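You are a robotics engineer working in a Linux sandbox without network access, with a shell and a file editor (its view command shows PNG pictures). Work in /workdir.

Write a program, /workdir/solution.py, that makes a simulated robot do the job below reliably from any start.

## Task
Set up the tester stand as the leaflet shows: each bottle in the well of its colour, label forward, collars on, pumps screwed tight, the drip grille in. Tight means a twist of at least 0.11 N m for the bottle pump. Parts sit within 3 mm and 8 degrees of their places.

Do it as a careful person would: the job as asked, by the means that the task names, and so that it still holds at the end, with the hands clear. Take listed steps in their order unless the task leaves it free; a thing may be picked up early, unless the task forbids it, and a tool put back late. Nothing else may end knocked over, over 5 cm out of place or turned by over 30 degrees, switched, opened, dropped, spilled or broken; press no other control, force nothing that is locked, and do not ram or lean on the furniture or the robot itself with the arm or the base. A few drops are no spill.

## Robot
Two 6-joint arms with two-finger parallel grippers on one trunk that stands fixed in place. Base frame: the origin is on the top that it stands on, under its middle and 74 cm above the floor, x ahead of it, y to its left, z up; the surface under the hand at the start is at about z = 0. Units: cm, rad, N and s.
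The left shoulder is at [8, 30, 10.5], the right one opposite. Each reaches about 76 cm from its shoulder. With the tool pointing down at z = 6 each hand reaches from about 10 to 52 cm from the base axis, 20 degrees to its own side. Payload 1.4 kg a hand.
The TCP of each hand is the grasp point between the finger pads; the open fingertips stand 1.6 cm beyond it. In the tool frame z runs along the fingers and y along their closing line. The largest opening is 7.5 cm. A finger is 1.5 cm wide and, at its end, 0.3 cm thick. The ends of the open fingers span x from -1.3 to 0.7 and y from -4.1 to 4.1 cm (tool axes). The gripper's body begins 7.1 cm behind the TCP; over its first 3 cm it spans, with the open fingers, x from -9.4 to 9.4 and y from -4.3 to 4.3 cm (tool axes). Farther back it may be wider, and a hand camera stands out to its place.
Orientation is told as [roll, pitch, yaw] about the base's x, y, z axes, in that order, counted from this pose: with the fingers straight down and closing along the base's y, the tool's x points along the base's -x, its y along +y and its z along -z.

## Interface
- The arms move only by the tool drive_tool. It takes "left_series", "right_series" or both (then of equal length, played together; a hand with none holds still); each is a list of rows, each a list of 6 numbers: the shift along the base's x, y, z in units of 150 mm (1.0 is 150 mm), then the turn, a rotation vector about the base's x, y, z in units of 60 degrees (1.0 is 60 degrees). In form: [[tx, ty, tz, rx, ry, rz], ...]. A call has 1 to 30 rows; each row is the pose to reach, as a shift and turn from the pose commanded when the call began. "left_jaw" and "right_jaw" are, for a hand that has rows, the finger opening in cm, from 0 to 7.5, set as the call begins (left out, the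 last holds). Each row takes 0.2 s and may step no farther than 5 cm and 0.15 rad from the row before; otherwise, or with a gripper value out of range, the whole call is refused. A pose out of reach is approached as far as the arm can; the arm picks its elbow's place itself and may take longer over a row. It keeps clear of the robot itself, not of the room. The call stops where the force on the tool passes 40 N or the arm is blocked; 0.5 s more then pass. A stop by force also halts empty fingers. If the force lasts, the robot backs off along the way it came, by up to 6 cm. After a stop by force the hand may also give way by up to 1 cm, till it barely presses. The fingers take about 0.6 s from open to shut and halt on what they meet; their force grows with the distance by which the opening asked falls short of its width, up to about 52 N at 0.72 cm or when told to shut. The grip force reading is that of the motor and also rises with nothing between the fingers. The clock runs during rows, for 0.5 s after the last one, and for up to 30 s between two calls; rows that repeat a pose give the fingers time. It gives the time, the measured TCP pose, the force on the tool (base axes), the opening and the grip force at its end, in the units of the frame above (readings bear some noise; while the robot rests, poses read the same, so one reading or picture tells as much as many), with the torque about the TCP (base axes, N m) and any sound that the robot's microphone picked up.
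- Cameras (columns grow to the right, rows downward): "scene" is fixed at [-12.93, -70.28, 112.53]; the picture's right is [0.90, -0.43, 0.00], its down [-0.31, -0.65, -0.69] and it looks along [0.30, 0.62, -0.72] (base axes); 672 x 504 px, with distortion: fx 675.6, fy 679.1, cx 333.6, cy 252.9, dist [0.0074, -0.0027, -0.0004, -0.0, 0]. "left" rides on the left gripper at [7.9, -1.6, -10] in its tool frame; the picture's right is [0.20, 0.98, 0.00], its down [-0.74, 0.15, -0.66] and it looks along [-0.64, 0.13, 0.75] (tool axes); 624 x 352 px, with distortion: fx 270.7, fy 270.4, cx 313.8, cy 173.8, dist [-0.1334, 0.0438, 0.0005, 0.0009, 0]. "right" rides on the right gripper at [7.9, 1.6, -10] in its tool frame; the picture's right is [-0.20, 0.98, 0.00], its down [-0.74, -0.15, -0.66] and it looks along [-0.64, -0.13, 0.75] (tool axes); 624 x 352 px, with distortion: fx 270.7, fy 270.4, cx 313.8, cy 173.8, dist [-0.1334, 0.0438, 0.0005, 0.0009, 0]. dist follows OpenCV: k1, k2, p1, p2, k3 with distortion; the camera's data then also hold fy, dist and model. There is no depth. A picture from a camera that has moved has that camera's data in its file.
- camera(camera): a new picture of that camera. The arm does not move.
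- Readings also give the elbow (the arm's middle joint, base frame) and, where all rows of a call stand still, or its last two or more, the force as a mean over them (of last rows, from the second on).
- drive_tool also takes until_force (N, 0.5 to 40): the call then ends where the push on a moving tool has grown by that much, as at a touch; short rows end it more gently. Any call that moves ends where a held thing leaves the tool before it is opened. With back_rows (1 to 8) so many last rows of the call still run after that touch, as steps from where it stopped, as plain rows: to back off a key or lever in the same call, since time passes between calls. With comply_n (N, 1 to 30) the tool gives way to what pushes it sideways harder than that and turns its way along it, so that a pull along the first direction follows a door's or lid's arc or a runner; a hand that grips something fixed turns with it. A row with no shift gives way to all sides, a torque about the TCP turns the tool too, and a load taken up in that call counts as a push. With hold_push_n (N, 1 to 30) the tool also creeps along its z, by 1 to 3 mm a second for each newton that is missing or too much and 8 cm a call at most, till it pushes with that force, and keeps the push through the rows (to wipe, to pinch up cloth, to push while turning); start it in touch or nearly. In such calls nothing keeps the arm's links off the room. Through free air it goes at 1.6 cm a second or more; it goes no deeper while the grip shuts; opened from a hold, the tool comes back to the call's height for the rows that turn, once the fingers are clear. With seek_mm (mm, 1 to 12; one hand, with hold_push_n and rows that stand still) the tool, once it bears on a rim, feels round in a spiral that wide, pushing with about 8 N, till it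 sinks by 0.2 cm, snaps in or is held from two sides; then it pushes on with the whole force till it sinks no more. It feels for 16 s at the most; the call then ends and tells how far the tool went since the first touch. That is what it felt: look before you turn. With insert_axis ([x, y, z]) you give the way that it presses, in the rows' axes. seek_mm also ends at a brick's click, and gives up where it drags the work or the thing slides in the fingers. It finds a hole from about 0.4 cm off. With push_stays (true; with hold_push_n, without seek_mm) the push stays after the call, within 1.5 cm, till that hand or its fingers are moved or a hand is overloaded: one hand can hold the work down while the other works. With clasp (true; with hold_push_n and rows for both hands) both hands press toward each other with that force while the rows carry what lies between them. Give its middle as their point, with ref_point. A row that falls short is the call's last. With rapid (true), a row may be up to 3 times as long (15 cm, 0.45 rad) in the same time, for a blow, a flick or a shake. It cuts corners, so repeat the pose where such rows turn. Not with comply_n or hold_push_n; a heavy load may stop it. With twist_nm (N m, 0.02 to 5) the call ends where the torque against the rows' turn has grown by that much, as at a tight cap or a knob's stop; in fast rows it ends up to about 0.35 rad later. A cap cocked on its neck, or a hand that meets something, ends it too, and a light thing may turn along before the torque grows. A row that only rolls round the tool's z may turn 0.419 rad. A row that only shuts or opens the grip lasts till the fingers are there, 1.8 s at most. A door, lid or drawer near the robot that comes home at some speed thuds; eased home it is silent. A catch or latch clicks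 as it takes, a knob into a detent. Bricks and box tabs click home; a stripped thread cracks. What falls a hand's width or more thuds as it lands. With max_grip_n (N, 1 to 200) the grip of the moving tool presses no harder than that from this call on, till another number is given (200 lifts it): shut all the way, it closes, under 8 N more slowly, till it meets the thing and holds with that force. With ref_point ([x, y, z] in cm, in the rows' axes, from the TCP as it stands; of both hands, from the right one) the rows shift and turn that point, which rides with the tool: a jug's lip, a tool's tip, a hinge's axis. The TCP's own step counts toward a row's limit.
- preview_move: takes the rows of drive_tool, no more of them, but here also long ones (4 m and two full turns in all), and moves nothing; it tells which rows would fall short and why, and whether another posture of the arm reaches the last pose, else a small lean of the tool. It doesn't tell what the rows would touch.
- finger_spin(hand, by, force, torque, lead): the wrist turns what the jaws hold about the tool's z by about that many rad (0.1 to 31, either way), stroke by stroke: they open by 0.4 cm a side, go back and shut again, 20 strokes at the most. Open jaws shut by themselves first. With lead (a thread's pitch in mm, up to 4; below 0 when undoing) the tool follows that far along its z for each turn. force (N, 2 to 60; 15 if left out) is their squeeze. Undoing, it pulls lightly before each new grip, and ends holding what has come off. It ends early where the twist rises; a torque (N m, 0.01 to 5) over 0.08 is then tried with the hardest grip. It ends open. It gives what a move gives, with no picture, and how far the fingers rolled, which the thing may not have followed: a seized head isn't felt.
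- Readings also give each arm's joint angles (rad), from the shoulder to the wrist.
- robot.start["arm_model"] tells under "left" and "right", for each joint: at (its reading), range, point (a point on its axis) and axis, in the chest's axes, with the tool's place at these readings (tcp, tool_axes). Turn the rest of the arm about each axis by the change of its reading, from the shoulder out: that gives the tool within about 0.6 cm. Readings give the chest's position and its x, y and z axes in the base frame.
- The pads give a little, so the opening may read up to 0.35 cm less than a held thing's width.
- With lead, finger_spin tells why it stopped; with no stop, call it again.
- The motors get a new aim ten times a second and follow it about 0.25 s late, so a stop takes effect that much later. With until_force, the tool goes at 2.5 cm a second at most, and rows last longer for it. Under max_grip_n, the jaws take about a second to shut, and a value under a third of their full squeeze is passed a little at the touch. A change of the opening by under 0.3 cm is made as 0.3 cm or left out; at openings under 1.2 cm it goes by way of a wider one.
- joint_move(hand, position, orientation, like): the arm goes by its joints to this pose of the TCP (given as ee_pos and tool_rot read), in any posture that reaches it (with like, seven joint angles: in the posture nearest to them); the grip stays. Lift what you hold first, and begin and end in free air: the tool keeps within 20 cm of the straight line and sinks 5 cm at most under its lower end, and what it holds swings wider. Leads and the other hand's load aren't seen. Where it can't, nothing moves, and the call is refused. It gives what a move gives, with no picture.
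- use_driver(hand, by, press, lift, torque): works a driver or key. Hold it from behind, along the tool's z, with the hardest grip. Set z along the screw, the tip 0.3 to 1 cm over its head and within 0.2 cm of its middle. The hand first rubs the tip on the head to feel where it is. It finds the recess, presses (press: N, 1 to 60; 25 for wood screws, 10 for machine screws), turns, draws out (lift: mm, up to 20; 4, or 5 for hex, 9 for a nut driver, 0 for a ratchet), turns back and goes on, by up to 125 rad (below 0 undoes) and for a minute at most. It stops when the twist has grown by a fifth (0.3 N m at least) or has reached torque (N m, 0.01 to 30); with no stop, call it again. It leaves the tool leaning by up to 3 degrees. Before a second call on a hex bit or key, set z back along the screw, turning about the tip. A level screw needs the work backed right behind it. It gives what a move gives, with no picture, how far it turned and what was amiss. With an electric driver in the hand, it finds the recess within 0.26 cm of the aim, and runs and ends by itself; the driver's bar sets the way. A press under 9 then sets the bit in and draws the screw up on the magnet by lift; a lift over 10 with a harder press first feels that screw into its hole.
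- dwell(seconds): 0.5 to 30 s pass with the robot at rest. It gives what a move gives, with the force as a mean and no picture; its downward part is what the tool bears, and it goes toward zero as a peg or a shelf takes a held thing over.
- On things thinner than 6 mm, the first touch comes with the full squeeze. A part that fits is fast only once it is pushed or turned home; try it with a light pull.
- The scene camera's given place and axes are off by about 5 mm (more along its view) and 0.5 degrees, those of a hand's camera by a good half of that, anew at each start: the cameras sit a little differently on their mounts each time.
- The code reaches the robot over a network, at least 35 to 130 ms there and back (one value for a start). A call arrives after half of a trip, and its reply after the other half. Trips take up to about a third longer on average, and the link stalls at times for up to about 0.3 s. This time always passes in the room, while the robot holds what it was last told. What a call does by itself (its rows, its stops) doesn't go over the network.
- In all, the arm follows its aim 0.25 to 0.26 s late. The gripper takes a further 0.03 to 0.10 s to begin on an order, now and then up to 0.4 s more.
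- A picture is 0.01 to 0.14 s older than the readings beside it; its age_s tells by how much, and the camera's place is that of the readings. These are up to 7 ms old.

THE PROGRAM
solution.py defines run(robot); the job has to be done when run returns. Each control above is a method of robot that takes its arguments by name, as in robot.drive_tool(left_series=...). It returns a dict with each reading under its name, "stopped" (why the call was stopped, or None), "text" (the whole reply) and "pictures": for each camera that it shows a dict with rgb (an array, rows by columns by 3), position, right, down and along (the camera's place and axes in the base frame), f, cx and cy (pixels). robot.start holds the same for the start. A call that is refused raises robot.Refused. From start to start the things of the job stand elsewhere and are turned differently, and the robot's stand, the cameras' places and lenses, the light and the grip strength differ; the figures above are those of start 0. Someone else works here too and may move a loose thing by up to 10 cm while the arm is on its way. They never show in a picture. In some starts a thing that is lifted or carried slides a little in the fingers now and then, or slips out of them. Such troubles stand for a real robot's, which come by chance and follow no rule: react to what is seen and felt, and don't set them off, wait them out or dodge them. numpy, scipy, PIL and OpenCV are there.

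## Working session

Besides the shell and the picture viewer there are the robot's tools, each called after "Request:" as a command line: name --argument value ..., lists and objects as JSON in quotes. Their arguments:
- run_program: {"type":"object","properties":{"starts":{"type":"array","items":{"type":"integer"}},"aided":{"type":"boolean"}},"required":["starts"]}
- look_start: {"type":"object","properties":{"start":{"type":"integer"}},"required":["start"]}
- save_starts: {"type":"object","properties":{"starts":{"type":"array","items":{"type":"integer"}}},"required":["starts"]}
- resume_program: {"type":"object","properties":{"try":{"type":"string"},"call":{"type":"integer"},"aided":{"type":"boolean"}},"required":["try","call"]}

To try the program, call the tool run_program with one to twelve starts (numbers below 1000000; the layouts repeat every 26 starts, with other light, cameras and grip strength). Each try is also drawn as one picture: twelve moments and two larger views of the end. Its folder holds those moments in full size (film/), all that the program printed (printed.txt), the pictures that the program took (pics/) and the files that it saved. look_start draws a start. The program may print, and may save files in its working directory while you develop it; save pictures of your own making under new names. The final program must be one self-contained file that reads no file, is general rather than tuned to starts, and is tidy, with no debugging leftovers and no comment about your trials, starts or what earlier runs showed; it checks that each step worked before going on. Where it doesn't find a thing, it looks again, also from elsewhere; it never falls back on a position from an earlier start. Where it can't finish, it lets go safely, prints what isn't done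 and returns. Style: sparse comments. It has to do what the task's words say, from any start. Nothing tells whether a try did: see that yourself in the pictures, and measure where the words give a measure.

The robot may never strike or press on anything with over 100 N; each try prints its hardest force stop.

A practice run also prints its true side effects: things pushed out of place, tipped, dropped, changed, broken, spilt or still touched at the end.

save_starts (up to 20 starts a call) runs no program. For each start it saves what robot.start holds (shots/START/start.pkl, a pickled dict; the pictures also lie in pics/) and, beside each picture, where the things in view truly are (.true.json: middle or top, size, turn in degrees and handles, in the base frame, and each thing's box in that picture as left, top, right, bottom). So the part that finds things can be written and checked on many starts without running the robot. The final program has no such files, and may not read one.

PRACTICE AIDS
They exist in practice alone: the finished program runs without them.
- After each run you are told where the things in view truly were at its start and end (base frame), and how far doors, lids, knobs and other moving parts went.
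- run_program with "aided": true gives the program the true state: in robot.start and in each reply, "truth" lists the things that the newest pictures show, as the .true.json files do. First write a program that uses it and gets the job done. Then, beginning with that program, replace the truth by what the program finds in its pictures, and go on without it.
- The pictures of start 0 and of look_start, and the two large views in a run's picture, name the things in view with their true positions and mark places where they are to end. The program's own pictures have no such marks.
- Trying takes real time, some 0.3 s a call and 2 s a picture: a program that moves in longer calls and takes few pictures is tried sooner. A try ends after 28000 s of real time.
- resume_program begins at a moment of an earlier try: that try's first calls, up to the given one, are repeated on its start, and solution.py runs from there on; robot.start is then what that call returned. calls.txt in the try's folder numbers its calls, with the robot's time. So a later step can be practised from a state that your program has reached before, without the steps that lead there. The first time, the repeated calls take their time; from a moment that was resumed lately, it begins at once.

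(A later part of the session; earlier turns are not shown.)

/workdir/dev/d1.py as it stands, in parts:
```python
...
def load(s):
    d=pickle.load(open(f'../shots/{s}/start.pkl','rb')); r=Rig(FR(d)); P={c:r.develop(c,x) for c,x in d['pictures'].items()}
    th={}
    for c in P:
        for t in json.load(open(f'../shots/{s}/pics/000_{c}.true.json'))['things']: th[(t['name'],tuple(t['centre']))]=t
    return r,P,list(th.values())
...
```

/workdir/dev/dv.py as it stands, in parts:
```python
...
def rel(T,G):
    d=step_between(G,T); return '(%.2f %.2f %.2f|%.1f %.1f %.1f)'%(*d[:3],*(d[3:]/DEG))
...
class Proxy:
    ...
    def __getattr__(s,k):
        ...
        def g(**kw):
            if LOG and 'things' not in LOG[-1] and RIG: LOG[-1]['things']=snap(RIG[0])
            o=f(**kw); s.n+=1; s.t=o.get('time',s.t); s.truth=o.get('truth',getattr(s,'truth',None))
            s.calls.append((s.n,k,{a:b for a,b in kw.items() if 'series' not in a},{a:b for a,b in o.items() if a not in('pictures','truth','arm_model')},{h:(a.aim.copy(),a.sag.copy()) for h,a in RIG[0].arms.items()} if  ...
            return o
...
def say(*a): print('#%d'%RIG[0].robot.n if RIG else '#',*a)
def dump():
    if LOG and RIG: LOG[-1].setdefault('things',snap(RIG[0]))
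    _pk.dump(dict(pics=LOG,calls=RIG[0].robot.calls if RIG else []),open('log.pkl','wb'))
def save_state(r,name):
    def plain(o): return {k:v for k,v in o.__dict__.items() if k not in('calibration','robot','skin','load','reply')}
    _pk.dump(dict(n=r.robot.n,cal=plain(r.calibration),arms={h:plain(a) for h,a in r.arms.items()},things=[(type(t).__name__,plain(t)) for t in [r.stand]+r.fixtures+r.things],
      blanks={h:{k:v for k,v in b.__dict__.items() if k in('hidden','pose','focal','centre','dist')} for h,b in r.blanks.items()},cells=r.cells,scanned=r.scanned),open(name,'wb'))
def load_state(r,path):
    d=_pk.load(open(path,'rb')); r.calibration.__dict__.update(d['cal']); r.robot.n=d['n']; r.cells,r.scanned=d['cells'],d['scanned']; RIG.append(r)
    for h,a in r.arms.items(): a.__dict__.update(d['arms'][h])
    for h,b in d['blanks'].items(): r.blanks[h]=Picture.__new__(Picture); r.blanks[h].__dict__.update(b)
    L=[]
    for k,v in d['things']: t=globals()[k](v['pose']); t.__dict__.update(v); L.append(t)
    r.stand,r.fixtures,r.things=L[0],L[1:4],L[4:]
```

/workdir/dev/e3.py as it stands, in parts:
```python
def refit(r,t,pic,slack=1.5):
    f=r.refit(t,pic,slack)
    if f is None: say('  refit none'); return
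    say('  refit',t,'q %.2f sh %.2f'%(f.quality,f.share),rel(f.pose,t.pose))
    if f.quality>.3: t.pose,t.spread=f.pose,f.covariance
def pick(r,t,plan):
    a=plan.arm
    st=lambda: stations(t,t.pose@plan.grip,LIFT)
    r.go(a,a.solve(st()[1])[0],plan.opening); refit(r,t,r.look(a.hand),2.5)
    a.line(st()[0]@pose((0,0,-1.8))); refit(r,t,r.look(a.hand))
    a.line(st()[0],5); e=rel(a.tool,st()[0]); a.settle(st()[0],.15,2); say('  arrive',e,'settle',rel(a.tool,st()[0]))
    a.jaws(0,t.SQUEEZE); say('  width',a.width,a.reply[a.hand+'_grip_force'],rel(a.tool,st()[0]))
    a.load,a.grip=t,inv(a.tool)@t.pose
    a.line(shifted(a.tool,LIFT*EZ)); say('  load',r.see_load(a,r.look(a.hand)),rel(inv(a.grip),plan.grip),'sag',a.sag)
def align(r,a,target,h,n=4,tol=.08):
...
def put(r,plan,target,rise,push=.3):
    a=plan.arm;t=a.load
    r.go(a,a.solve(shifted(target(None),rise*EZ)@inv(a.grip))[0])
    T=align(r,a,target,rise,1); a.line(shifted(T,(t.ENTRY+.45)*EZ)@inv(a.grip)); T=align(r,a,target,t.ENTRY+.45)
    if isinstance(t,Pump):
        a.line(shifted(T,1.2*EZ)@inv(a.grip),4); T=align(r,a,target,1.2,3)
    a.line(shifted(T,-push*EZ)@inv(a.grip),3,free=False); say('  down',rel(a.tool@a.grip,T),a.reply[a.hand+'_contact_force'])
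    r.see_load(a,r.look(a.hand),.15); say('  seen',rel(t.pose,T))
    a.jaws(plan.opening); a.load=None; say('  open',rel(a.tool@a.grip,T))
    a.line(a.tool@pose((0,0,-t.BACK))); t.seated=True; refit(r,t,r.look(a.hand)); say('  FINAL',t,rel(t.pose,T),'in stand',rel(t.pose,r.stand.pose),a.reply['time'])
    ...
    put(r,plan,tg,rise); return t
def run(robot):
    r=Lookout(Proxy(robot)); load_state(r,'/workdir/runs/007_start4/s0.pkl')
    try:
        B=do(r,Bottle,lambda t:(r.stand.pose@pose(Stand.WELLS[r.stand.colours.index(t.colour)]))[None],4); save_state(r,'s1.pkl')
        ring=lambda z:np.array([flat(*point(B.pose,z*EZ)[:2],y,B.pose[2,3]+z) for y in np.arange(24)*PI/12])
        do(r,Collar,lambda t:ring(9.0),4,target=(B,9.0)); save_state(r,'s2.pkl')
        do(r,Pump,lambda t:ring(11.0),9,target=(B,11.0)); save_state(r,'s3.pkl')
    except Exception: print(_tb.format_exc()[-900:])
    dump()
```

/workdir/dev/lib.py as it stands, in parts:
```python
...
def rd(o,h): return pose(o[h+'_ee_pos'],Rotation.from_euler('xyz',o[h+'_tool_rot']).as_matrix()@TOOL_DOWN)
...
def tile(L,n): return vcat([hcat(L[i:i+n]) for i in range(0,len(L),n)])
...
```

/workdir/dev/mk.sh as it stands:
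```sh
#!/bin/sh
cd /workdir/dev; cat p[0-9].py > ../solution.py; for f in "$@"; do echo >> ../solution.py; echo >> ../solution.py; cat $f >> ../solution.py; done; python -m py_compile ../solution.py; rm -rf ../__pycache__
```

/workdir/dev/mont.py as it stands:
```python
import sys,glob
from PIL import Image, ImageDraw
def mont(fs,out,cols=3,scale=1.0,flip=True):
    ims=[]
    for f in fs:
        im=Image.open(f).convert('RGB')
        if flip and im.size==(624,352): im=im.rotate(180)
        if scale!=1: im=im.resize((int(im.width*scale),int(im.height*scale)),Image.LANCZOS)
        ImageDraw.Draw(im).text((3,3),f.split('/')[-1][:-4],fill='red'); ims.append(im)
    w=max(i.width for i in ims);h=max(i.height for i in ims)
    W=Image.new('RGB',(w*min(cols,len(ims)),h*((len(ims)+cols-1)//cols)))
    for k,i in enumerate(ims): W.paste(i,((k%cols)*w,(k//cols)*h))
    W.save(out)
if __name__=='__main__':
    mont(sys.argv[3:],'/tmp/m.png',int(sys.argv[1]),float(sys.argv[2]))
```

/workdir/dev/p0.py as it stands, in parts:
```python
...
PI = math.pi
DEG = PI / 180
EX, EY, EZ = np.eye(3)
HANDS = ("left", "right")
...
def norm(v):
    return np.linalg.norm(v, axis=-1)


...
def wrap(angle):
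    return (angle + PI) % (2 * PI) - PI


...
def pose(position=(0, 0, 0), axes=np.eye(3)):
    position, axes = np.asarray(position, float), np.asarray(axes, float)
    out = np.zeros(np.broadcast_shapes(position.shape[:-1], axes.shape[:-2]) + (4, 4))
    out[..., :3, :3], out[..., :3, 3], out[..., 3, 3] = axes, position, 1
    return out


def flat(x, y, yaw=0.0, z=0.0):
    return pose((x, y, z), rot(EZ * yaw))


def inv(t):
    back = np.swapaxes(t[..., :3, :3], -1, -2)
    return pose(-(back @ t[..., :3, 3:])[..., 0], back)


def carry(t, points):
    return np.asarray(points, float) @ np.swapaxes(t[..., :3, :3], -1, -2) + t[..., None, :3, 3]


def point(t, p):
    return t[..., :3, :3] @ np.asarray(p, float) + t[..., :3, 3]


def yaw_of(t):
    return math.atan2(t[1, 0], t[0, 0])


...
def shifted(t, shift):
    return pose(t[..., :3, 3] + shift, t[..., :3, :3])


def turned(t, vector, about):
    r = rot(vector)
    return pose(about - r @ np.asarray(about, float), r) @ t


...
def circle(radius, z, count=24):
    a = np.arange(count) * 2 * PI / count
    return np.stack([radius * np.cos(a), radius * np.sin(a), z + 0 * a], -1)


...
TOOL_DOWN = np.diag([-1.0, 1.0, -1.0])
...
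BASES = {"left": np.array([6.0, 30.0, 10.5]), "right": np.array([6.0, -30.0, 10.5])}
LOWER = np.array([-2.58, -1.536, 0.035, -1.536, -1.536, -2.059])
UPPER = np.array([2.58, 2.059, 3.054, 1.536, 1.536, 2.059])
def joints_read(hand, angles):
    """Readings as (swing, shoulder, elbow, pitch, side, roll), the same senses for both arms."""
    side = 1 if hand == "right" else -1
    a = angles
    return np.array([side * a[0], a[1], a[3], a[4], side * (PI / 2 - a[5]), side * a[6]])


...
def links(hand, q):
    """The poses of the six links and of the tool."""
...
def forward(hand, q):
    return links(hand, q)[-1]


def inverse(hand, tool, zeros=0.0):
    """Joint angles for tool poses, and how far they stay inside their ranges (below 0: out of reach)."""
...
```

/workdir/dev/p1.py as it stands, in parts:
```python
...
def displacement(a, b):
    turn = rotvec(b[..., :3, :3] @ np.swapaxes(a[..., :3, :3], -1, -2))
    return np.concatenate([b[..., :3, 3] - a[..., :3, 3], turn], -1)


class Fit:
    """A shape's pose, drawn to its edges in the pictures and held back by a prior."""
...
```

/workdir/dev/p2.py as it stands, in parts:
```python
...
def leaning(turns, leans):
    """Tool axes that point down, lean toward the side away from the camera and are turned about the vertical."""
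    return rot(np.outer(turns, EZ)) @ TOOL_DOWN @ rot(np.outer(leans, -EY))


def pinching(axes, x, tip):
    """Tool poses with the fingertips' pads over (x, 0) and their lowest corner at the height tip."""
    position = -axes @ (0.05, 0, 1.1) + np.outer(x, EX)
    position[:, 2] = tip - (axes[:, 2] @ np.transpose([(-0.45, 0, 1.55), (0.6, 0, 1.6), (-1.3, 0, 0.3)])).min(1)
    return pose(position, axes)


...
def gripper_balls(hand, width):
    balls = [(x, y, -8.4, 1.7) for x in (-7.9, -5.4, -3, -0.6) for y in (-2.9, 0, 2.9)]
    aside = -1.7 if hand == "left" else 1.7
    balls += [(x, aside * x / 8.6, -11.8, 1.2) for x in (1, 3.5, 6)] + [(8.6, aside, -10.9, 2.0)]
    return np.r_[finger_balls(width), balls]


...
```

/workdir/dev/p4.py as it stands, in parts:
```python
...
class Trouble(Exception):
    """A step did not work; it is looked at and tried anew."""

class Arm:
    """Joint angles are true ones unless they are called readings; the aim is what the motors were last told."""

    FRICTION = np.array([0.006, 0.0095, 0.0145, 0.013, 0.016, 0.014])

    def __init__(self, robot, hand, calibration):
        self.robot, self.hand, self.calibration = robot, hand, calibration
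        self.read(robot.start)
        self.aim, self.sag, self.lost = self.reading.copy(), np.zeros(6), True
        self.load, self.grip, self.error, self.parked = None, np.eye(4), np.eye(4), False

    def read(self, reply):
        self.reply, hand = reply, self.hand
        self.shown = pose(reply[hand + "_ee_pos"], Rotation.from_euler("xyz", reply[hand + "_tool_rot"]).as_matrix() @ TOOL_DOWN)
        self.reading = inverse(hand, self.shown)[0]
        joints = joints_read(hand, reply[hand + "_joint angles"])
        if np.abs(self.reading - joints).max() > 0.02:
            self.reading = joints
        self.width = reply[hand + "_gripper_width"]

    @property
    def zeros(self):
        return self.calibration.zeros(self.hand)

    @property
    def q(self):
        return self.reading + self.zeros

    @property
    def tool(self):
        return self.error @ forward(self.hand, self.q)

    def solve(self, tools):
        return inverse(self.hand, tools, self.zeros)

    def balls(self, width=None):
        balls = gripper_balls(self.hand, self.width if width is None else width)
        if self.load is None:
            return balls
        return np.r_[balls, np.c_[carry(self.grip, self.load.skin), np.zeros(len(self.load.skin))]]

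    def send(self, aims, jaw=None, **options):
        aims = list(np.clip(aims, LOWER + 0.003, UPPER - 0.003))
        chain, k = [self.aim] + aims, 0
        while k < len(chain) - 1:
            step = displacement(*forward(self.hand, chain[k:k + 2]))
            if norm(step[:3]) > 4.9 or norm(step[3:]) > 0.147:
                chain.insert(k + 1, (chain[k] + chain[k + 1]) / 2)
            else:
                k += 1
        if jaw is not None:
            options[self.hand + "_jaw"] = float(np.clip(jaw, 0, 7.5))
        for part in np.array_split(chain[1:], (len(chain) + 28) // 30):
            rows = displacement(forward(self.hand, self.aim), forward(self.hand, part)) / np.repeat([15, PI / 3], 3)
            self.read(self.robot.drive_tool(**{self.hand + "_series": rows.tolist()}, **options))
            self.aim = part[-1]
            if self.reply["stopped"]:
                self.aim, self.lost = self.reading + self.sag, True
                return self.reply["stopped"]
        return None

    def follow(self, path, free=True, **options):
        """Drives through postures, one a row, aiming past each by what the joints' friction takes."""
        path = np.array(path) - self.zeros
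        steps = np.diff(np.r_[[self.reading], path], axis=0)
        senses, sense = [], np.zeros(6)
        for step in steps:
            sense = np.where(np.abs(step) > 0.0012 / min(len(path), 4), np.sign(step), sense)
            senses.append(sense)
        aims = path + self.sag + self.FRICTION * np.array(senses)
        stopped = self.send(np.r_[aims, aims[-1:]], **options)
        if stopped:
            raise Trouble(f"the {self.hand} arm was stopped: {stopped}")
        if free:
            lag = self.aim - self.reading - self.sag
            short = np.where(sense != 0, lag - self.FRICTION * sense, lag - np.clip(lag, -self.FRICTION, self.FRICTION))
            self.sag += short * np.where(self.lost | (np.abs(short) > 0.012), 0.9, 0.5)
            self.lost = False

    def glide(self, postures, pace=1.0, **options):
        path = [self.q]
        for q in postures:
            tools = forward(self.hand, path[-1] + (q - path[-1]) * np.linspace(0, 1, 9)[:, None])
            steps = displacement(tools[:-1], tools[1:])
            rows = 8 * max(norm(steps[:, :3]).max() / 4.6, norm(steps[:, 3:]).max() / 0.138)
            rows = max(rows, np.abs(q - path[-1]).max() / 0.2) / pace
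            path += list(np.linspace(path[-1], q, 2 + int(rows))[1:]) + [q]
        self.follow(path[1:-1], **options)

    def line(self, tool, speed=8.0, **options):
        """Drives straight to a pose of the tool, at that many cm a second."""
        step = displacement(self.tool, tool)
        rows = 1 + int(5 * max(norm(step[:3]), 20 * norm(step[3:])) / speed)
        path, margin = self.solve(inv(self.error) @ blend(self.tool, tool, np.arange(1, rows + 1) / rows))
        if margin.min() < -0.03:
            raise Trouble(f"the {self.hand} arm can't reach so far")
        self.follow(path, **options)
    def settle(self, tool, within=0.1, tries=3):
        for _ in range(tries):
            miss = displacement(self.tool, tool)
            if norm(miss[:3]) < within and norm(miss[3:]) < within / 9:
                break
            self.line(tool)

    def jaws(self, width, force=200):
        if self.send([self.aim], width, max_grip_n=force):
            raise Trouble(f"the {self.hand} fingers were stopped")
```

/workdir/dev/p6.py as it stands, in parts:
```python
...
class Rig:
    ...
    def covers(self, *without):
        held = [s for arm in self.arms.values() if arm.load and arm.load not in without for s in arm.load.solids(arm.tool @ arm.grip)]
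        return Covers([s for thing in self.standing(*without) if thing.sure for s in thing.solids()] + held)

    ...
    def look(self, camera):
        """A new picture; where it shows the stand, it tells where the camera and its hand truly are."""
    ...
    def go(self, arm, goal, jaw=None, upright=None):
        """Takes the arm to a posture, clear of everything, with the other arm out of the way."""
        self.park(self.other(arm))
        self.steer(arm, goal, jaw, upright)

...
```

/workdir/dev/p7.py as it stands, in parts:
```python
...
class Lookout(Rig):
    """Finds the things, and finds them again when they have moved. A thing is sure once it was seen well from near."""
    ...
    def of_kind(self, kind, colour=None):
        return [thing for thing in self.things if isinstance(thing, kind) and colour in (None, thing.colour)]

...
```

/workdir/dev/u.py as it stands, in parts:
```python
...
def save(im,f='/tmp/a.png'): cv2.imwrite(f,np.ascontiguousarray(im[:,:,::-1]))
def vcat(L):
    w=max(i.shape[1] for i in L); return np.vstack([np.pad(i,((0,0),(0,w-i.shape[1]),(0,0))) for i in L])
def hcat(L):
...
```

View /tmp/a.png

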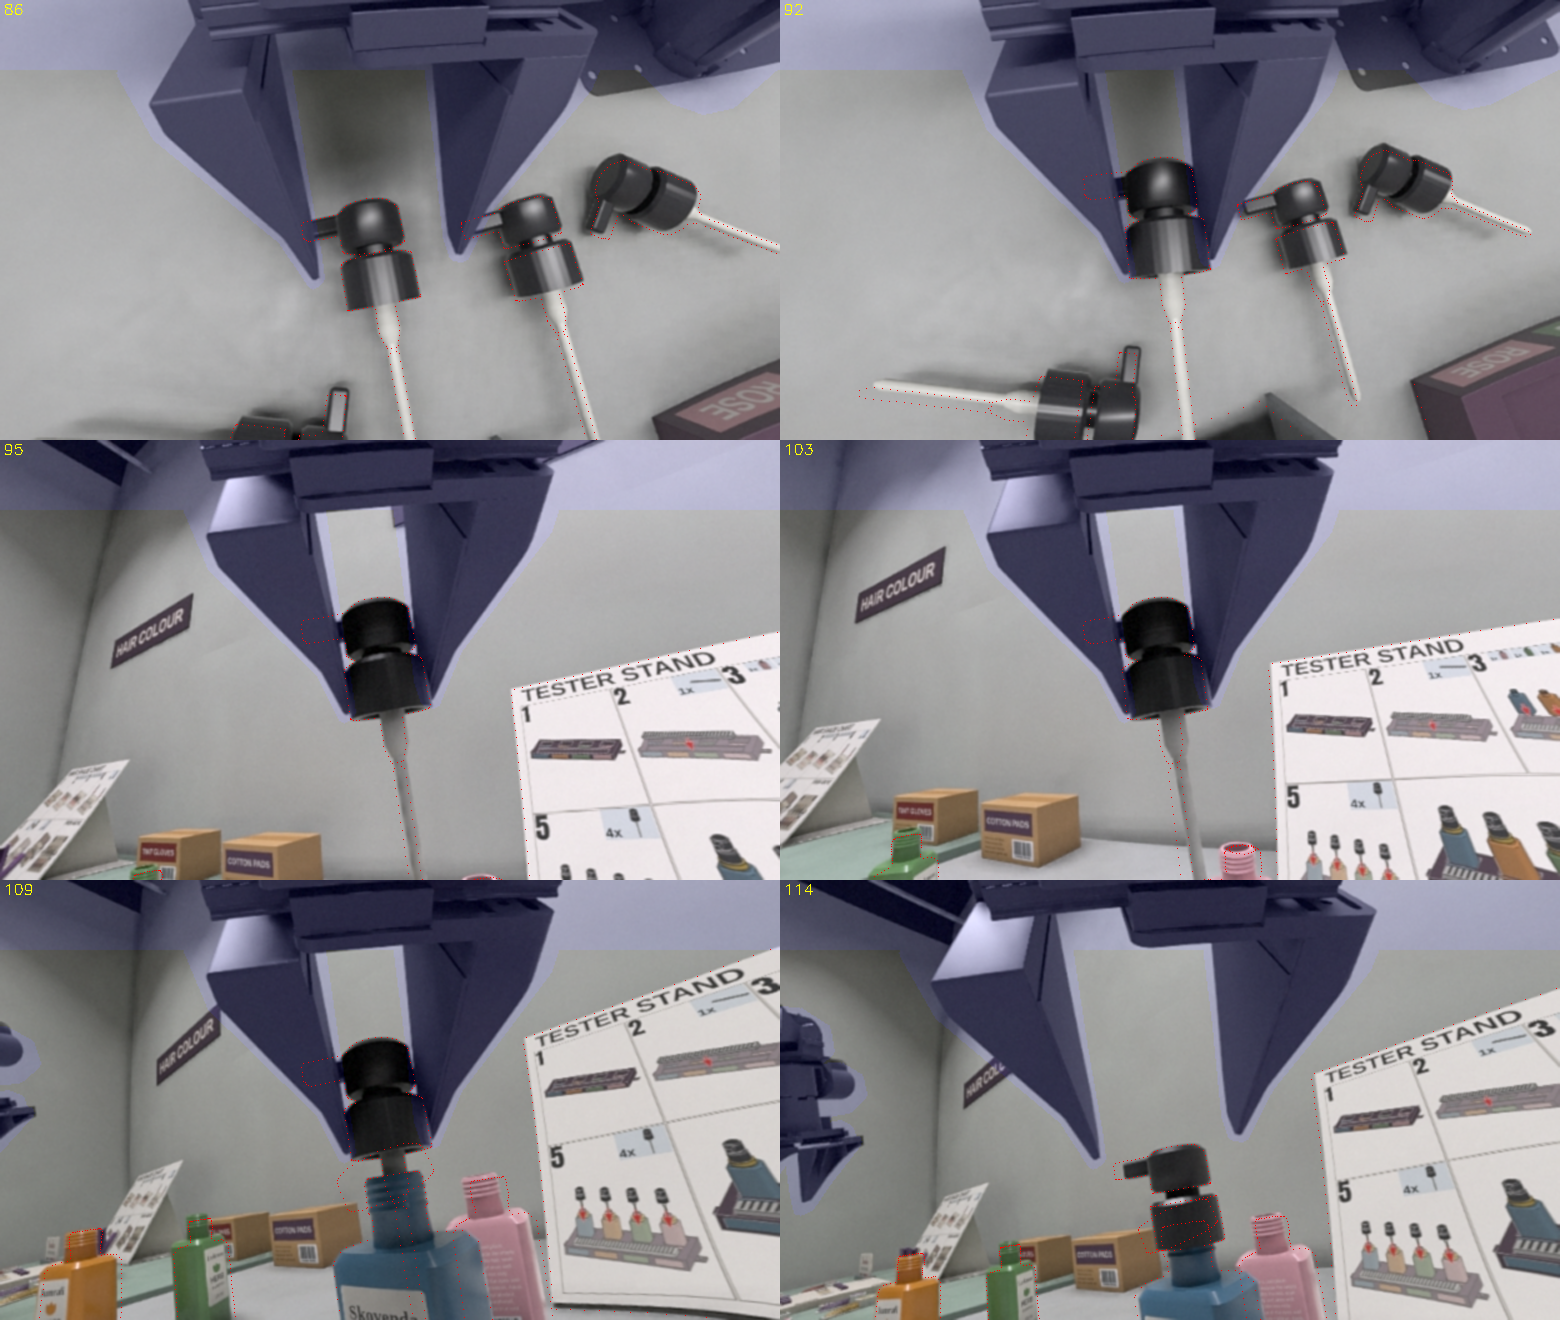

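```bash
cd /workdir/dev && cat >> u.py <<'E'
def scatter(pts,xr,yr,w=260,h=300,title='',gx=None,gy=None):
    im=np.full((h,w,3),255,np.uint8); f=lambda x,y:(int((x-xr[0])/(xr[1]-xr[0])*w),int(h-(y-yr[0])/(yr[1]-yr[0])*h))
    for y in (gy if gy is not None else np.linspace(*yr,7)): cv2.line(im,f(xr[0],y),f(xr[1],y),(215,215,215)); cv2.putText(im,'%.3g'%y,f(xr[0],y),0,.33,(0,0,0))
    for x in (gx if gx is not None else np.linspace(*xr,5)): cv2.line(im,f(x,yr[0]),f(x,yr[1]),(215,215,215)); cv2.putText(im,'%.3g'%x,(f(x,0)[0],h-3),0,.33,(0,0,0))
    for x,y,c in pts: cv2.circle(im,f(x,y),2,c,-1)
    cv2.putText(im,title,(60,12),0,.45,(0,0,0)); im[:,-1]=0; im[-1]=0; return im
E
cat > k2.py <<'E'
from lib import *
P=[[[] for j in range(6)] for k in range(2)]
for r in ['004_start4','005_start1','005_start17','005_start2','005_start24']:
    L=[l for l in pickle.load(open('/workdir/runs/%s/log.pkl'%r,'rb')) if l['kind']!='pic']
    for h in HANDS:
        M=[l for l in L if l['hand']==h]
        for a,b in zip(M,M[1:]):
            if b['kind']!='go' or b['o']['stopped']: continue
            qa,qb=[inverse(h,rd(l['o'],h))[0] for l in (a,b)]; lag=b['cmd']-qb; mv=qb-qa
            fr=links(h,qb); lev=[norm(f[:2,3]-BASES[h][:2]) for f in fr]; com=(0.5*lev[2]+1.0*lev[3]+1.0*lev[5]+.3*lev[6])/2.8
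            for j in range(6):
                c=(255,0,0) if mv[j]>.003 else (0,0,255) if mv[j]<-.003 else (0,0,0)
                P[0][j].append((com,lag[j]*1e3,c)); P[1][j].append((np.sign(mv[j])*np.log10(1+abs(mv[j])*1e3),lag[j]*1e3,c))
save(vcat([hcat([scatter(p,xr,(-45,45)) for p in row]) for row,xr in zip(P,((10,50),(-4,4)))]))
E
python k2.py
```

```text
Traceback (most recent call last):
  File "/workdir/dev/k2.py", line 4, in <module>
    L=[l for l in pickle.load(open('/workdir/runs/%s/log.pkl'%r,'rb')) if l['kind']!='pic']
                                                                          ~^^^^^^^^
KeyError: 'kind'
```

View /tmp/a.png

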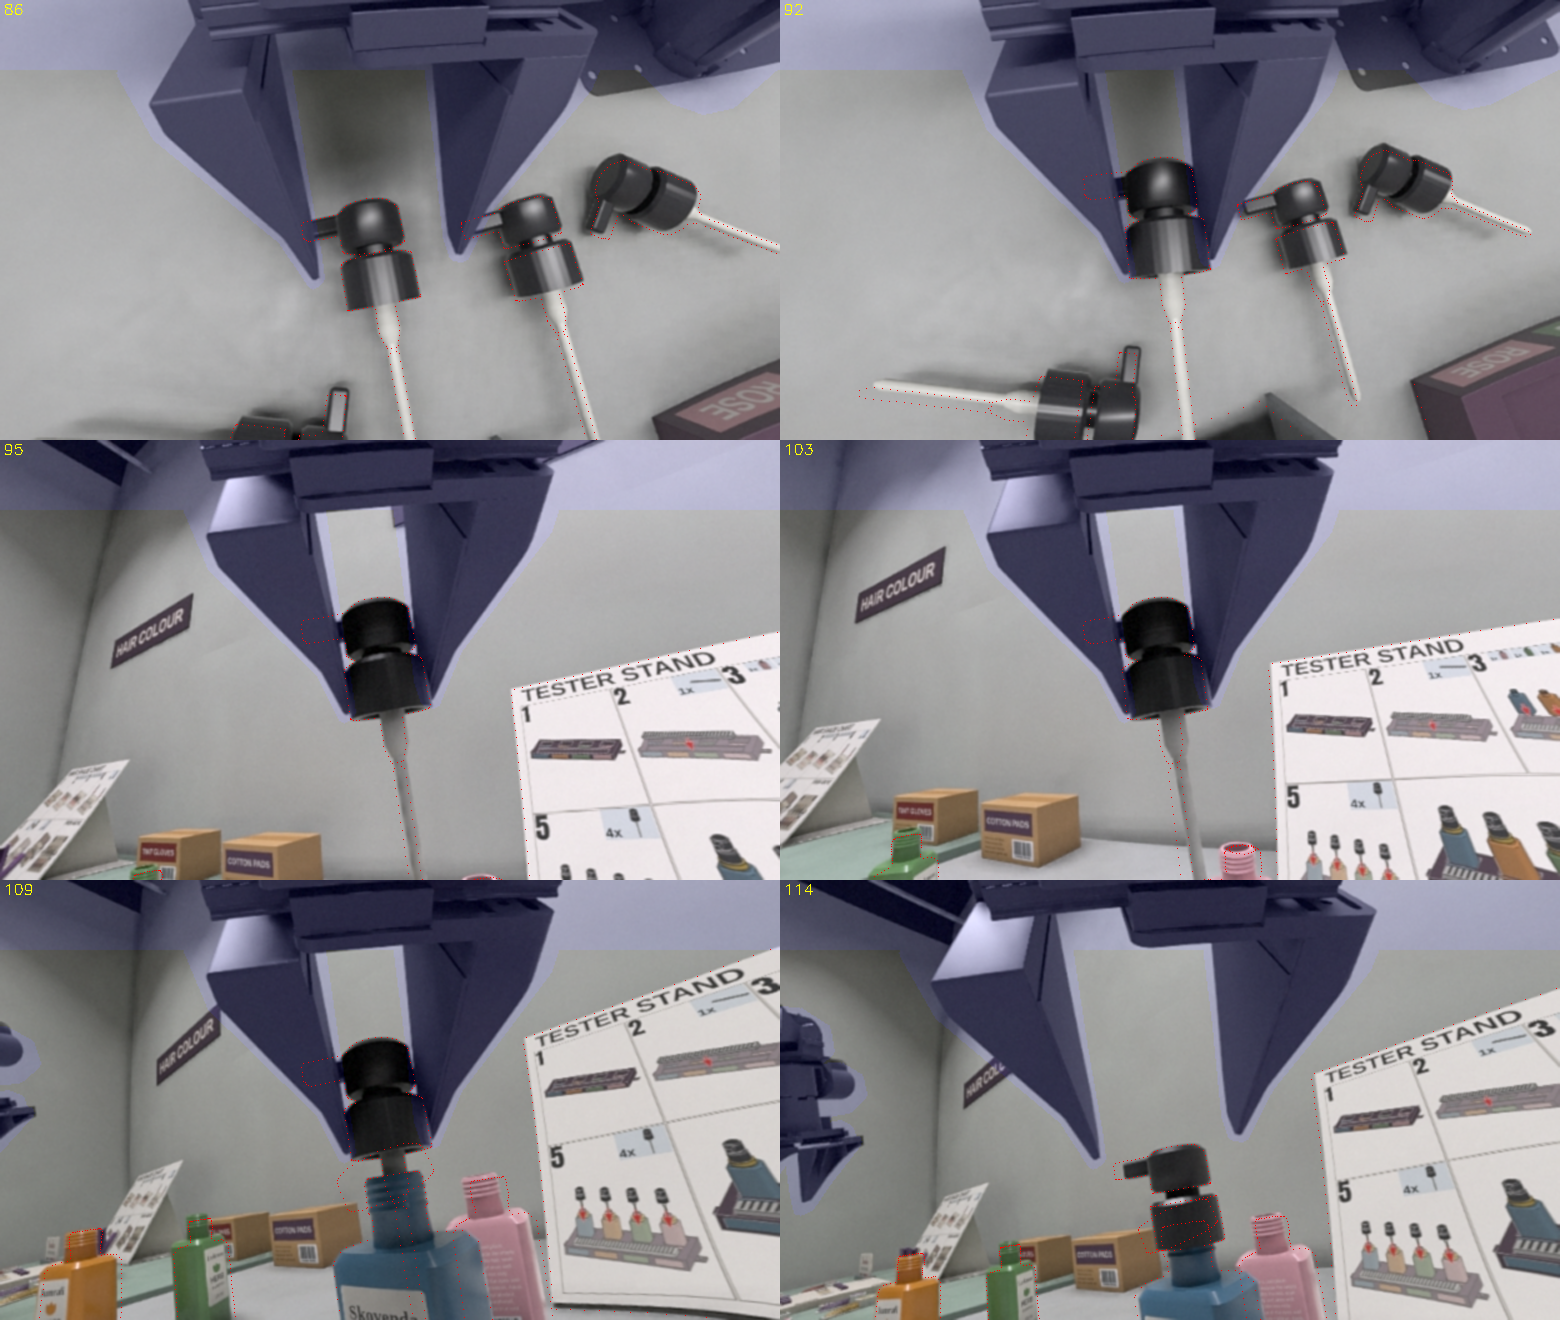

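```bash
cd /workdir/dev && rm /tmp/a.png; sed -i "s/'004_start4',//" k2.py && python k2.py; ls -la /tmp/a.png; python -c "
import pickle
L=pickle.load(open('/workdir/runs/004_start4/log.pkl','rb')); print(len(L), L[0].keys())"
```

```text
-rw-r--r-- 1 agent agent 108809 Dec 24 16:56 /tmp/a.png
14 dict_keys(['stopped', 'text', 'taken', 'truth', 'pictures'])
```

View /tmp/a.png

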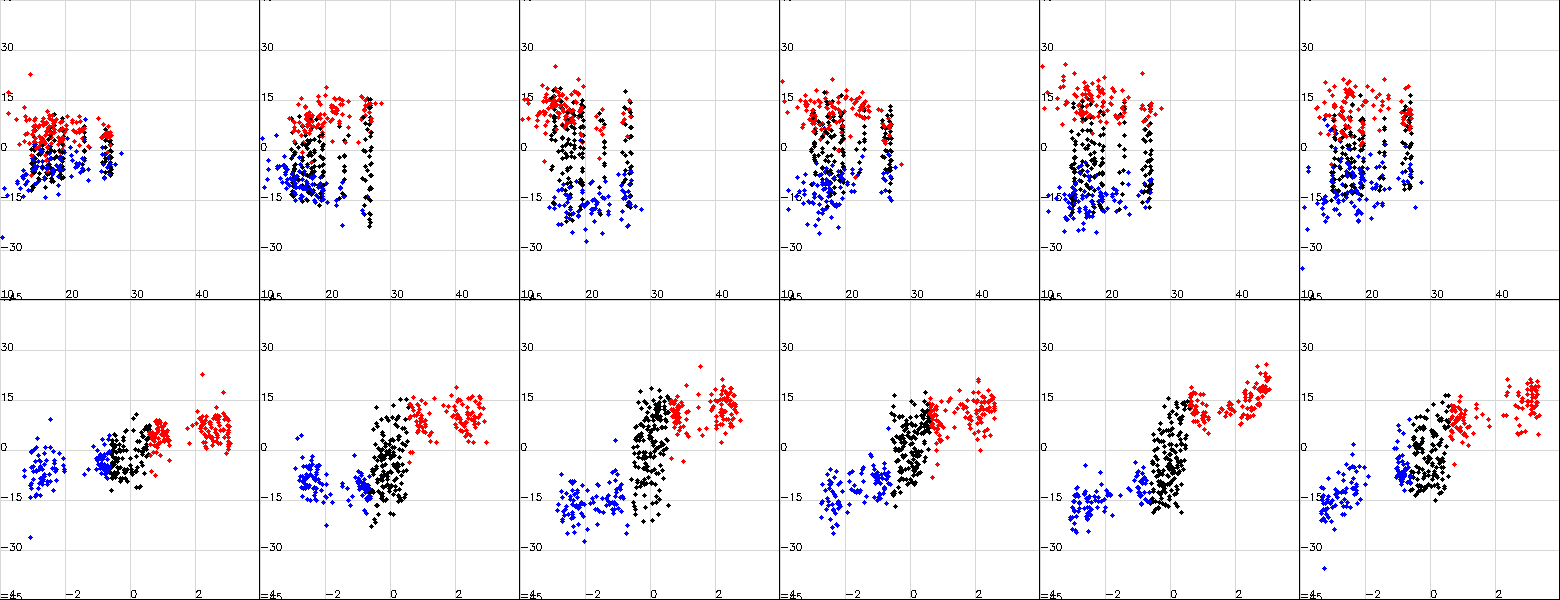

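```bash
cd /workdir/dev && python - <<'E'
s=open('p4.py').read()
a=s.index('class Arm:'); 
new='''class Arm:
    """Joint angles are true ones unless they are called readings; the aim is what the motors are reckoned to be told."""

    def __init__(self, robot, hand, calibration):
        self.robot, self.hand, self.calibration = robot, hand, calibration
        self.read(robot.start)
        self.aim, self.lost, self.squeeze = self.reading.copy(), True, 200
        self.load, self.grip, self.error, self.parked = None, np.eye(4), np.eye(4), False

    def read(self, reply):
        self.reply, hand = reply, self.hand
        self.shown = pose(reply[hand + "_ee_pos"], Rotation.from_euler("xyz", reply[hand + "_tool_rot"]).as_matrix() @ TOOL_DOWN)
        self.reading = inverse(hand, self.shown)[0]
        joints = joints_read(hand, reply[hand + "_joint angles"])
        if np.abs(self.reading - joints).max() > 0.02:
            self.reading = joints
        self.width = reply[hand + "_gripper_width"]

    @property
    def zeros(self):
        return self.calibration.zeros(self.hand)

    @property
    def q(self):
        return self.reading + self.zeros

    @property
    def tool(self):
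        return self.error @ forward(self.hand, self.q)

    def solve(self, tools):
        return inverse(self.hand, tools, self.zeros)

    def balls(self, width=None):
        balls = gripper_balls(self.hand, self.width if width is None else width)
        if self.load is None:
            return balls
        return np.r_[balls, np.c_[carry(self.grip, self.load.skin), np.zeros(len(self.load.skin))]]

    def friction(self, q):
        """How far each joint stays behind its aim; the shoulder's share grows with the weight that it bears."""
        frames = links(self.hand, q)
        lever = sum(share * norm(frames[k][..., :2, 3] - BASES[self.hand][:2]) for k, share in ((2, 0.18), (3, 0.36), (5, 0.36), (6, 0.1)))
        out = np.tile([0.0055, 0, 0.014, 0.0125, 0.0145, 0.012], (len(q), 1))
        out[:, 1] = 0.0008 * np.maximum(lever - 4, 6)
        return out

    def send(self, aims, jaw=None, **options):
        aims = list(np.clip(aims, LOWER + 0.003, UPPER - 0.003))
        chain, k = [self.aim] + aims, 0
        while k < len(chain) - 1:
            step = displacement(*forward(self.hand, chain[k:k + 2]))
            if norm(step[:3]) > 4.9 or norm(step[3:]) > 0.147:
                chain.insert(k + 1, (chain[k] + chain[k + 1]) / 2)
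            else:
                k += 1
        if jaw is not None:
            options[self.hand + "_jaw"] = float(np.clip(jaw, 0, 7.5))
        for part in np.array_split(chain[1:], (len(chain) + 28) // 30):
            rows = displacement(forward(self.hand, self.aim), forward(self.hand, part)) / np.repeat([15, PI / 3], 3)
            self.read(self.robot.drive_tool(**{self.hand + "_series": rows.tolist()}, **options))
            self.aim = part[-1]
            if self.reply["stopped"]:
                self.aim, self.lost = self.reading.copy(), True
                return self.reply["stopped"]
        return None

    def lead(self, path):
        """The aims for a path of postures: past each by what the joints' friction takes."""
        path = np.array(path) - self.zeros
        senses, sense = [], np.zeros(6)
        for step in np.diff(np.r_[[self.reading], path], axis=0):
            sense = np.where(np.abs(step) > 0.0012 / min(len(path), 4), np.sign(step), sense)
            senses.append(sense)
        return path + self.friction(path) * np.array(senses), sense

    def follow(self, path, free=True, **options):
        """Drives through postures, one a row; in free air, where it ends tells what the aim truly is."""
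        aims, sense = self.lead(path)
        stopped = self.send(np.r_[aims, aims[-1:]], **options)
        if stopped:
            raise Trouble(f"the {self.hand} arm was stopped: {stopped}")
        if free:
            lag, friction = self.aim - self.reading, self.friction(self.reading[None])[0]
            short = np.where(sense != 0, lag - friction * sense, lag - np.clip(lag, -friction, friction))
            self.aim = self.aim - short * np.where(self.lost | (np.abs(short) > 0.011), 0.9, 0.45)
            self.lost = False

'''
b=s.index('    def glide(')
s=s[:a]+new+s[b:]
s=s.replace('''        if self.send([self.aim], width, max_grip_n=force):
            raise Trouble(f"the {self.hand} fingers were stopped")
''','''        if self.send([self.aim], width, max_grip_n=force):
            raise Trouble(f"the {self.hand} fingers were stopped")

    def let_go(self, width):
        self.jaws(width)
        self.aim, self.lost, self.load = self.reading.copy(), True, None
''')
open('p4.py','w').write(s)
s=open('dv.py').read()
s=s.replace("(a.aim.copy(),a.sag.copy())","a.aim.copy()")
open('dv.py','w').write(s)
s=open('e3.py').read()
s=s.replace(",'sag',a.sag","").replace("a.jaws(plan.opening); a.load=None;","a.let_go(plan.opening);")
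s=s[:s.index('def run(')]
open('e3.py','w').write(s)
E
cat > e4.py <<'E'
def extra(a): return [l for l in a.reply['text'].split('\n') if not l.startswith(('left','right','time','chest'))]
def see_pump(r,a,p,B):
    pic=r.look(a.hand); cov=r.covers(p,B)
    st=[p.pose@flat(0,0,y) for y in np.arange(12)*PI/6]
    F=[Fit(p.draw,s,[pic],(.4,.4,.3,.03,.03,.3),(8,5,3,2),covers=cov) for s in st]; f=max(F,key=lambda f:f.support); p.pose=f.pose
    refit(r,B,pic,.5); say('  pump q %.2f'%f.quality,rel(p.pose,B.pose))
def run(robot):
    r=Lookout(Proxy(robot)); load_state(r,'/workdir/runs/008_start4/s3.pkl')
    try:
        a=r.arms['right']; a.aim=a.reading.copy(); a.lost=True
        B=r.of_kind(Bottle,'blue')[0]; p=[t for t in r.of_kind(Pump) if t.seated][0]; r.things=[t for t in r.things if not(isinstance(t,Collar) and t.seated)]
        out=math.atan2(*(p.pose[:3,3]-BASES['right'])[1::-1])
        def tool(yaw,z=2.6,lean=.3): return shifted(pinching(leaning([out+yaw],[lean]),[0],z)[0],point(p.pose,(0,0,3))-3*EZ)
        a.line(shifted(a.tool,1*EZ),jaw=7.2); r.go(a,a.solve(tool(0,5.2))[0]); see_pump(r,a,p,B)
        a.line(tool(0,3.5)); see_pump(r,a,p,B); a.line(tool(0)); save_state(r,'s4.pkl')
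        Y=62*DEG
        for k in range(10):
            psi=wrap(2*(yaw_of(p.pose)-out-.4))/2+.4; y0=min(Y,psi+28*DEG)
            now=wrap(yaw_of(a.tool)+PI-out)
            a.follow(a.solve(inv(a.error)@np.array([tool(y) for y in np.linspace(now,y0,3+int(abs(y0-now)/.13))[1:]]))[0]); a.settle(tool(y0),.15,2)
            a.jaws(0,12); T0=a.tool; c=p.pose[:3,3]
            say('stroke',k,'psi %.0f y0 %.0f'%(psi/DEG,y0/DEG),'w',a.width,a.reply['right_grip_force'],rel(a.tool,tool(y0)))
            n=2+int((y0+Y)/.07); path=a.solve(inv(a.error)@np.array([shifted(turned(T0,-t*EZ,c),-min(t,.3)*EZ) for t in np.linspace(0,y0+Y,n)[1:]]))[0]
            aims,_=a.lead(path); st=a.send(aims,twist_nm=.15); d=displacement(T0,a.tool)
            say('  turned %.0f'%(d[5]/DEG),d[:3],st,a.reply['right_contact_force'],a.reply['right_ft_torque'],((a.aim-a.reading)*1e3).round(),extra(a))
            a.let_go(7.2); see_pump(r,a,p,B)
    except Exception: print(_tb.format_exc()[-900:])
    dump()
E
./mk.sh dv.py e3.py e4.py
```

```text
(no output)
```

Request:
resume_program --try "008_start4" --call 114

```text
start 4: the program ran to its end; ended at 331 s after 72 calls; force stops 0; side effects: none; picture: runs/009_start4/film.png
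truly, at the start (base frame, cm): blue tester bottle middle [41.4, 3.0, 5.7], turned -67.0 degrees; tester collar middle [43.7, -6.6, 0.5], turned -39.0 degrees; orange tester bottle middle [32.9, 16.9, 5.7], turned -69.0 degrees; tester collar middle [24.5, -9.8, 0.5], turned 146.0 degrees; green tester bottle middle [42.1, 14.8, 5.7], turned 31.0 degrees; tester collar middle [16.1, -17.1, 0.5], turned 4.0 degrees; pink tester bottle middle [46.1, -14.1, 5.7], turned 100.0 degrees; tester collar middle [42.9, -66.2, 0.5], turned 141.0 degrees; drip grille middle [15.1, 5.0, 0.7], turned -105.0 degrees; bottle pump middle [18.9, -56.5, 1.5], turned -106.0 degrees; bottle pump middle [20.4, -63.9, 1.5], turned 147.0 degrees; bottle pump middle [18.5, -38.4, 1.5], turned -46.0 degrees; bottle pump middle [20.5, -48.8, 1.5], turned -103.0 degrees; leaflet middle [64.2, -35.6, 13.3], turned -90.0 degrees; sealed cotton pads carton middle [68.0, 27.0, 4.5], turned -89.0 degrees; sealed tint gloves carton middle [68.0, 55.0, 4.5], turned -82.0 degrees
truly, at the end (base frame, cm): blue tester bottle middle [39.6, -14.6, 5.7], turned -90.0 degrees; tester collar middle [43.7, -6.6, 0.5], turned -39.0 degrees; orange tester bottle middle [32.9, 16.9, 5.7], turned -69.0 degrees; tester collar middle [31.7, -14.1, 3.7], turned -144.0 degrees; green tester bottle middle [42.1, 14.8, 5.7], turned 31.0 degrees; tester collar middle [16.1, -17.1, 0.5], turned 4.0 degrees; pink tester bottle middle [46.8, -14.0, 5.9], turned 100.0 degrees; tester collar middle [42.9, -66.2, 0.5], turned 141.0 degrees; drip grille middle [15.1, 5.0, 0.7], turned -105.0 degrees; bottle pump middle [25.6, 5.4, 1.6], turned 13.0 degrees; bottle pump middle [20.4, -63.9, 1.5], turned 147.0 degrees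; bottle pump middle [18.5, -38.4, 1.5], turned -46.0 degrees; bottle pump middle [20.5, -48.8, 1.5], turned -103.0 degrees; small mirror middle [45.5, 67.8, 4.7], turned -110.0 degrees; leaflet middle [64.2, -35.6, 13.3], turned -90.0 degrees; grooved post middle [47.0, 78.0, 5.2], turned -98.0 degrees
2 psi -35 y0 -7 w 0.0 39.0 (-0.15 -0.01 -0.28|0.1 -0.5 -0.3)
#138   turned -55 [ 0.23   0.128 -0.338] None [-2.7, -1.6, -1.9] [0.0, -0.02, 0.05] [ 6.  7. -0.  5. -5. 22.] []
#140   refit blue bottle q 0.06 sh 0.43 (-0.11 0.17 -0.01|-0.1 -0.0 -0.2)
#140   pump q 0.08 (-0.38 0.04 11.30|1.1 -1.9 84.9)
#143 stroke 3 psi -36 y0 -8 w 0.0 39.5 (0.10 -0.03 -0.18|0.0 0.0 -0.3)
#144   turned -54 [ 0.037  0.228 -0.425] None [-1.5, -2.3, -1.0] [0.01, 0.02, 0.03] [  6.  15. -14.   7.  -6.  17.] []
#146   refit blue bottle q 0.06 sh 0.44 (-0.13 0.16 -0.01|-0.1 -0.0 -0.2)
#146   pump q 0.06 (-0.35 -0.04 11.41|1.3 -1.9 84.8)
#149 stroke 4 psi -36 y0 -8 w 0.0 0.0 (0.00 -0.03 -0.46|-0.2 -0.3 -0.4)
#150   turned -54 [ 0.258  0.325 -0.354] None [-2.5, -2.0, -1.8] [0.0, -0.02, 0.01] [ 6.  9. -3.  8. -5. 26.] []
#152   refit blue bottle q 0.06 sh 0.45 (-0.11 0.15 -0.01|-0.1 -0.0 -0.2)
#152   pump q 0.07 (-0.32 0.00 11.64|1.5 -1.9 84.6)
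#156 stroke 5 psi -36 y0 -8 w 0.0 0.0 (-0.03 -0.03 -0.25|0.4 -0.5 0.1)
#157   turned -53 [ 0.165  0.277 -0.43 ] None [-2.3, -1.3, -1.7] [0.03, -0.01, 0.04] [  5.  12. -10.  12.  -7.  23.] []
#159   refit blue bottle q 0.05 sh 0.41 (-0.12 0.12 -0.01|-0.1 -0.0 -0.2)
#159   pump q 0.08 (-0.11 -0.15 11.68|1.8 -1.4 53.7)
#162 stroke 6 psi -67 y0 -39 w 0.0 39.4 (0.06 -0.04 0.11|-0.4 0.0 -0.4)
#163   turned -23 [ 0.109  0.    -0.422] None [-2.1, -2.4, -2.1] [0.03, -0.04, 0.03] [  9.  16. -15.  14. -13.  27.] []
#165   refit blue bottle q 0.05 sh 0.41 (-0.11 0.10 -0.00|-0.1 -0.0 -0.1)
#165   pump q 0.08 (0.13 -0.43 11.68|2.0 -1.4 52.9)
#169 stroke 7 psi 112 y0 62 w 0.0 39.3 (-0.01 0.03 0.03|0.1 -0.0 0.5)
#171   turned -124 [ 0.031  0.437 -0.255] None [-2.2, -1.6, -2.2] [0.06, 0.03, 0.01] [ 4. 13. -4.  3. -6. 13.] []
#173   refit blue bottle q 0.04 sh 0.50 (-0.04 0.04 -0.01|0.4 0.3 0.1)
#173   pump q 0.08 (0.17 -0.65 11.87|2.1 -1.8 60.6)
#177 stroke 8 psi -60 y0 -32 w 0.0 38.5 (-0.01 -0.01 0.21|0.3 0.3 0.3)
#178   turned -30 [ 0.109  0.027 -0.414] None [-1.0, -1.2, -1.2] [0.05, 0.0, -0.01] [  8.  15. -14.  12. -11.  17.] []
#180   refit blue bottle q 0.10 sh 0.57 (-0.07 0.11 0.07|-0.2 0.1 -0.1)
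#180   pump q 0.08 (0.37 -0.81 11.82|2.2 -1.8 59.8)
#183 stroke 9 psi -61 y0 -33 w 0.11 0.1 (0.08 0.06 0.01|-0.1 -0.3 -0.7)
#184   turned -29 [ 0.322  0.185 -0.422] None [-1.9, -1.0, -1.0] [0.03, -0.01, 0.01] [  6.  12. -11.  17.  -9.  24.] []
#186   refit blue bottle q 0.10 sh 0.62 (-0.10 0.11 0.03|0.1 0.2 -0.1)
#186   pump q 0.08 (0.43 -1.05 11.71|2.1 -1.9 59.0)
```

```bash
cd /workdir/dev && head -22 ../runs/009_start4/printed.txt; python v.py 009_start4 0.85 118 120 126 132 140 && python mont.py 4 0.5 ../runs/009_start4/film/*.png; ls ../runs/009_start4/film ../runs/009_start4/pics | tr '\n' ' '
```

```text
#117   refit blue bottle q 0.38 sh 0.43 (0.17 -0.02 -0.00|0.0 0.4 -0.3)
#117   pump q 0.08 (-0.32 -0.13 10.55|1.8 0.7 -102.2)
#119   refit blue bottle q 0.39 sh 0.42 (-0.12 0.06 0.04|-0.1 0.2 0.1)
#119   pump q 0.04 (-0.49 -0.34 10.60|1.1 -1.3 25.2)
#123 stroke 0 psi 85 y0 62 w 0.07 0.0 (0.01 -0.03 0.06|0.2 0.1 -0.4)
#125   turned -123 [-0.026  0.224 -0.345] None [-1.7, -1.6, -1.7] [-0.02, 0.0, 0.0] [ 7. 12. -6.  9. -7. 27.] []
#127   refit blue bottle q 0.06 sh 0.41 (-0.07 0.04 -0.00|0.0 0.0 -0.1)
#127   pump q 0.03 (-0.39 -0.33 10.61|1.7 1.3 -123.3)
#131 stroke 1 psi -64 y0 -36 w 0.0 38.8 (-0.05 -0.08 -0.09|0.1 -0.8 0.6)
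#132   turned -26 [ 0.161  0.055 -0.206] None [-2.0, -1.5, -2.3] [0.05, -0.03, 0.02] [  7.  19. -11.  15. -11.  24.] []
#134   refit blue bottle q 0.06 sh 0.42 (-0.08 -0.00 -0.00|0.1 0.0 -0.1)
#134   pump q 0.08 (-0.38 -0.14 10.94|0.8 -1.8 86.0)
#137 stroke 2 psi -35 y0 -7 w 0.0 39.0 (-0.15 -0.01 -0.28|0.1 -0.5 -0.3)
#138   turned -55 [ 0.23   0.128 -0.338] None [-2.7, -1.6, -1.9] [0.0, -0.02, 0.05] [ 6.  7. -0.  5. -5. 22.] []
#140   refit blue bottle q 0.06 sh 0.43 (-0.11 0.17 -0.01|-0.1 -0.0 -0.2)
#140   pump q 0.08 (-0.38 0.04 11.30|1.1 -1.9 84.9)
#143 stroke 3 psi -36 y0 -8 w 0.0 39.5 (0.10 -0.03 -0.18|0.0 0.0 -0.3)
#144   turned -54 [ 0.037  0.228 -0.425] None [-1.5, -2.3, -1.0] [0.01, 0.02, 0.03] [  6.  15. -14.   7.  -6.  17.] []
#146   refit blue bottle q 0.06 sh 0.44 (-0.13 0.16 -0.01|-0.1 -0.0 -0.2)
#146   pump q 0.06 (-0.35 -0.04 11.41|1.3 -1.9 84.8)
#149 stroke 4 psi -36 y0 -8 w 0.0 0.0 (0.00 -0.03 -0.46|-0.2 -0.3 -0.4)
#150   turned -54 [ 0.258  0.325 -0.354] None [-2.5, -2.0, -1.8] [0.0, -0.02, 0.01] [ 6.  9. -3.  8. -5. 26.] []
../runs/009_start4/film: 00_87s.png 01_99s.png 02_110s.png 03_125s.png 04_143s.png 05_160s.png 06_188s.png 07_215s.png 08_241s.png 09_269s.png 10_300s.png 11_331s.png  ../runs/009_start4/pics: 141_right.json 141_right.png 144_right.json 144_right.png 146_right.json 146_right.png 156_right.json 156_right.png 164_right.json 164_right.png 171_right.json 171_right.png 178_right.json 178_right.png 185_right.json 185_right.png 193_right.json 193_right.png 200_right.json 200_right.png 209_right.json 209_right.png 217_right.json 217_right.png 223_right.json 223_right.png 
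```

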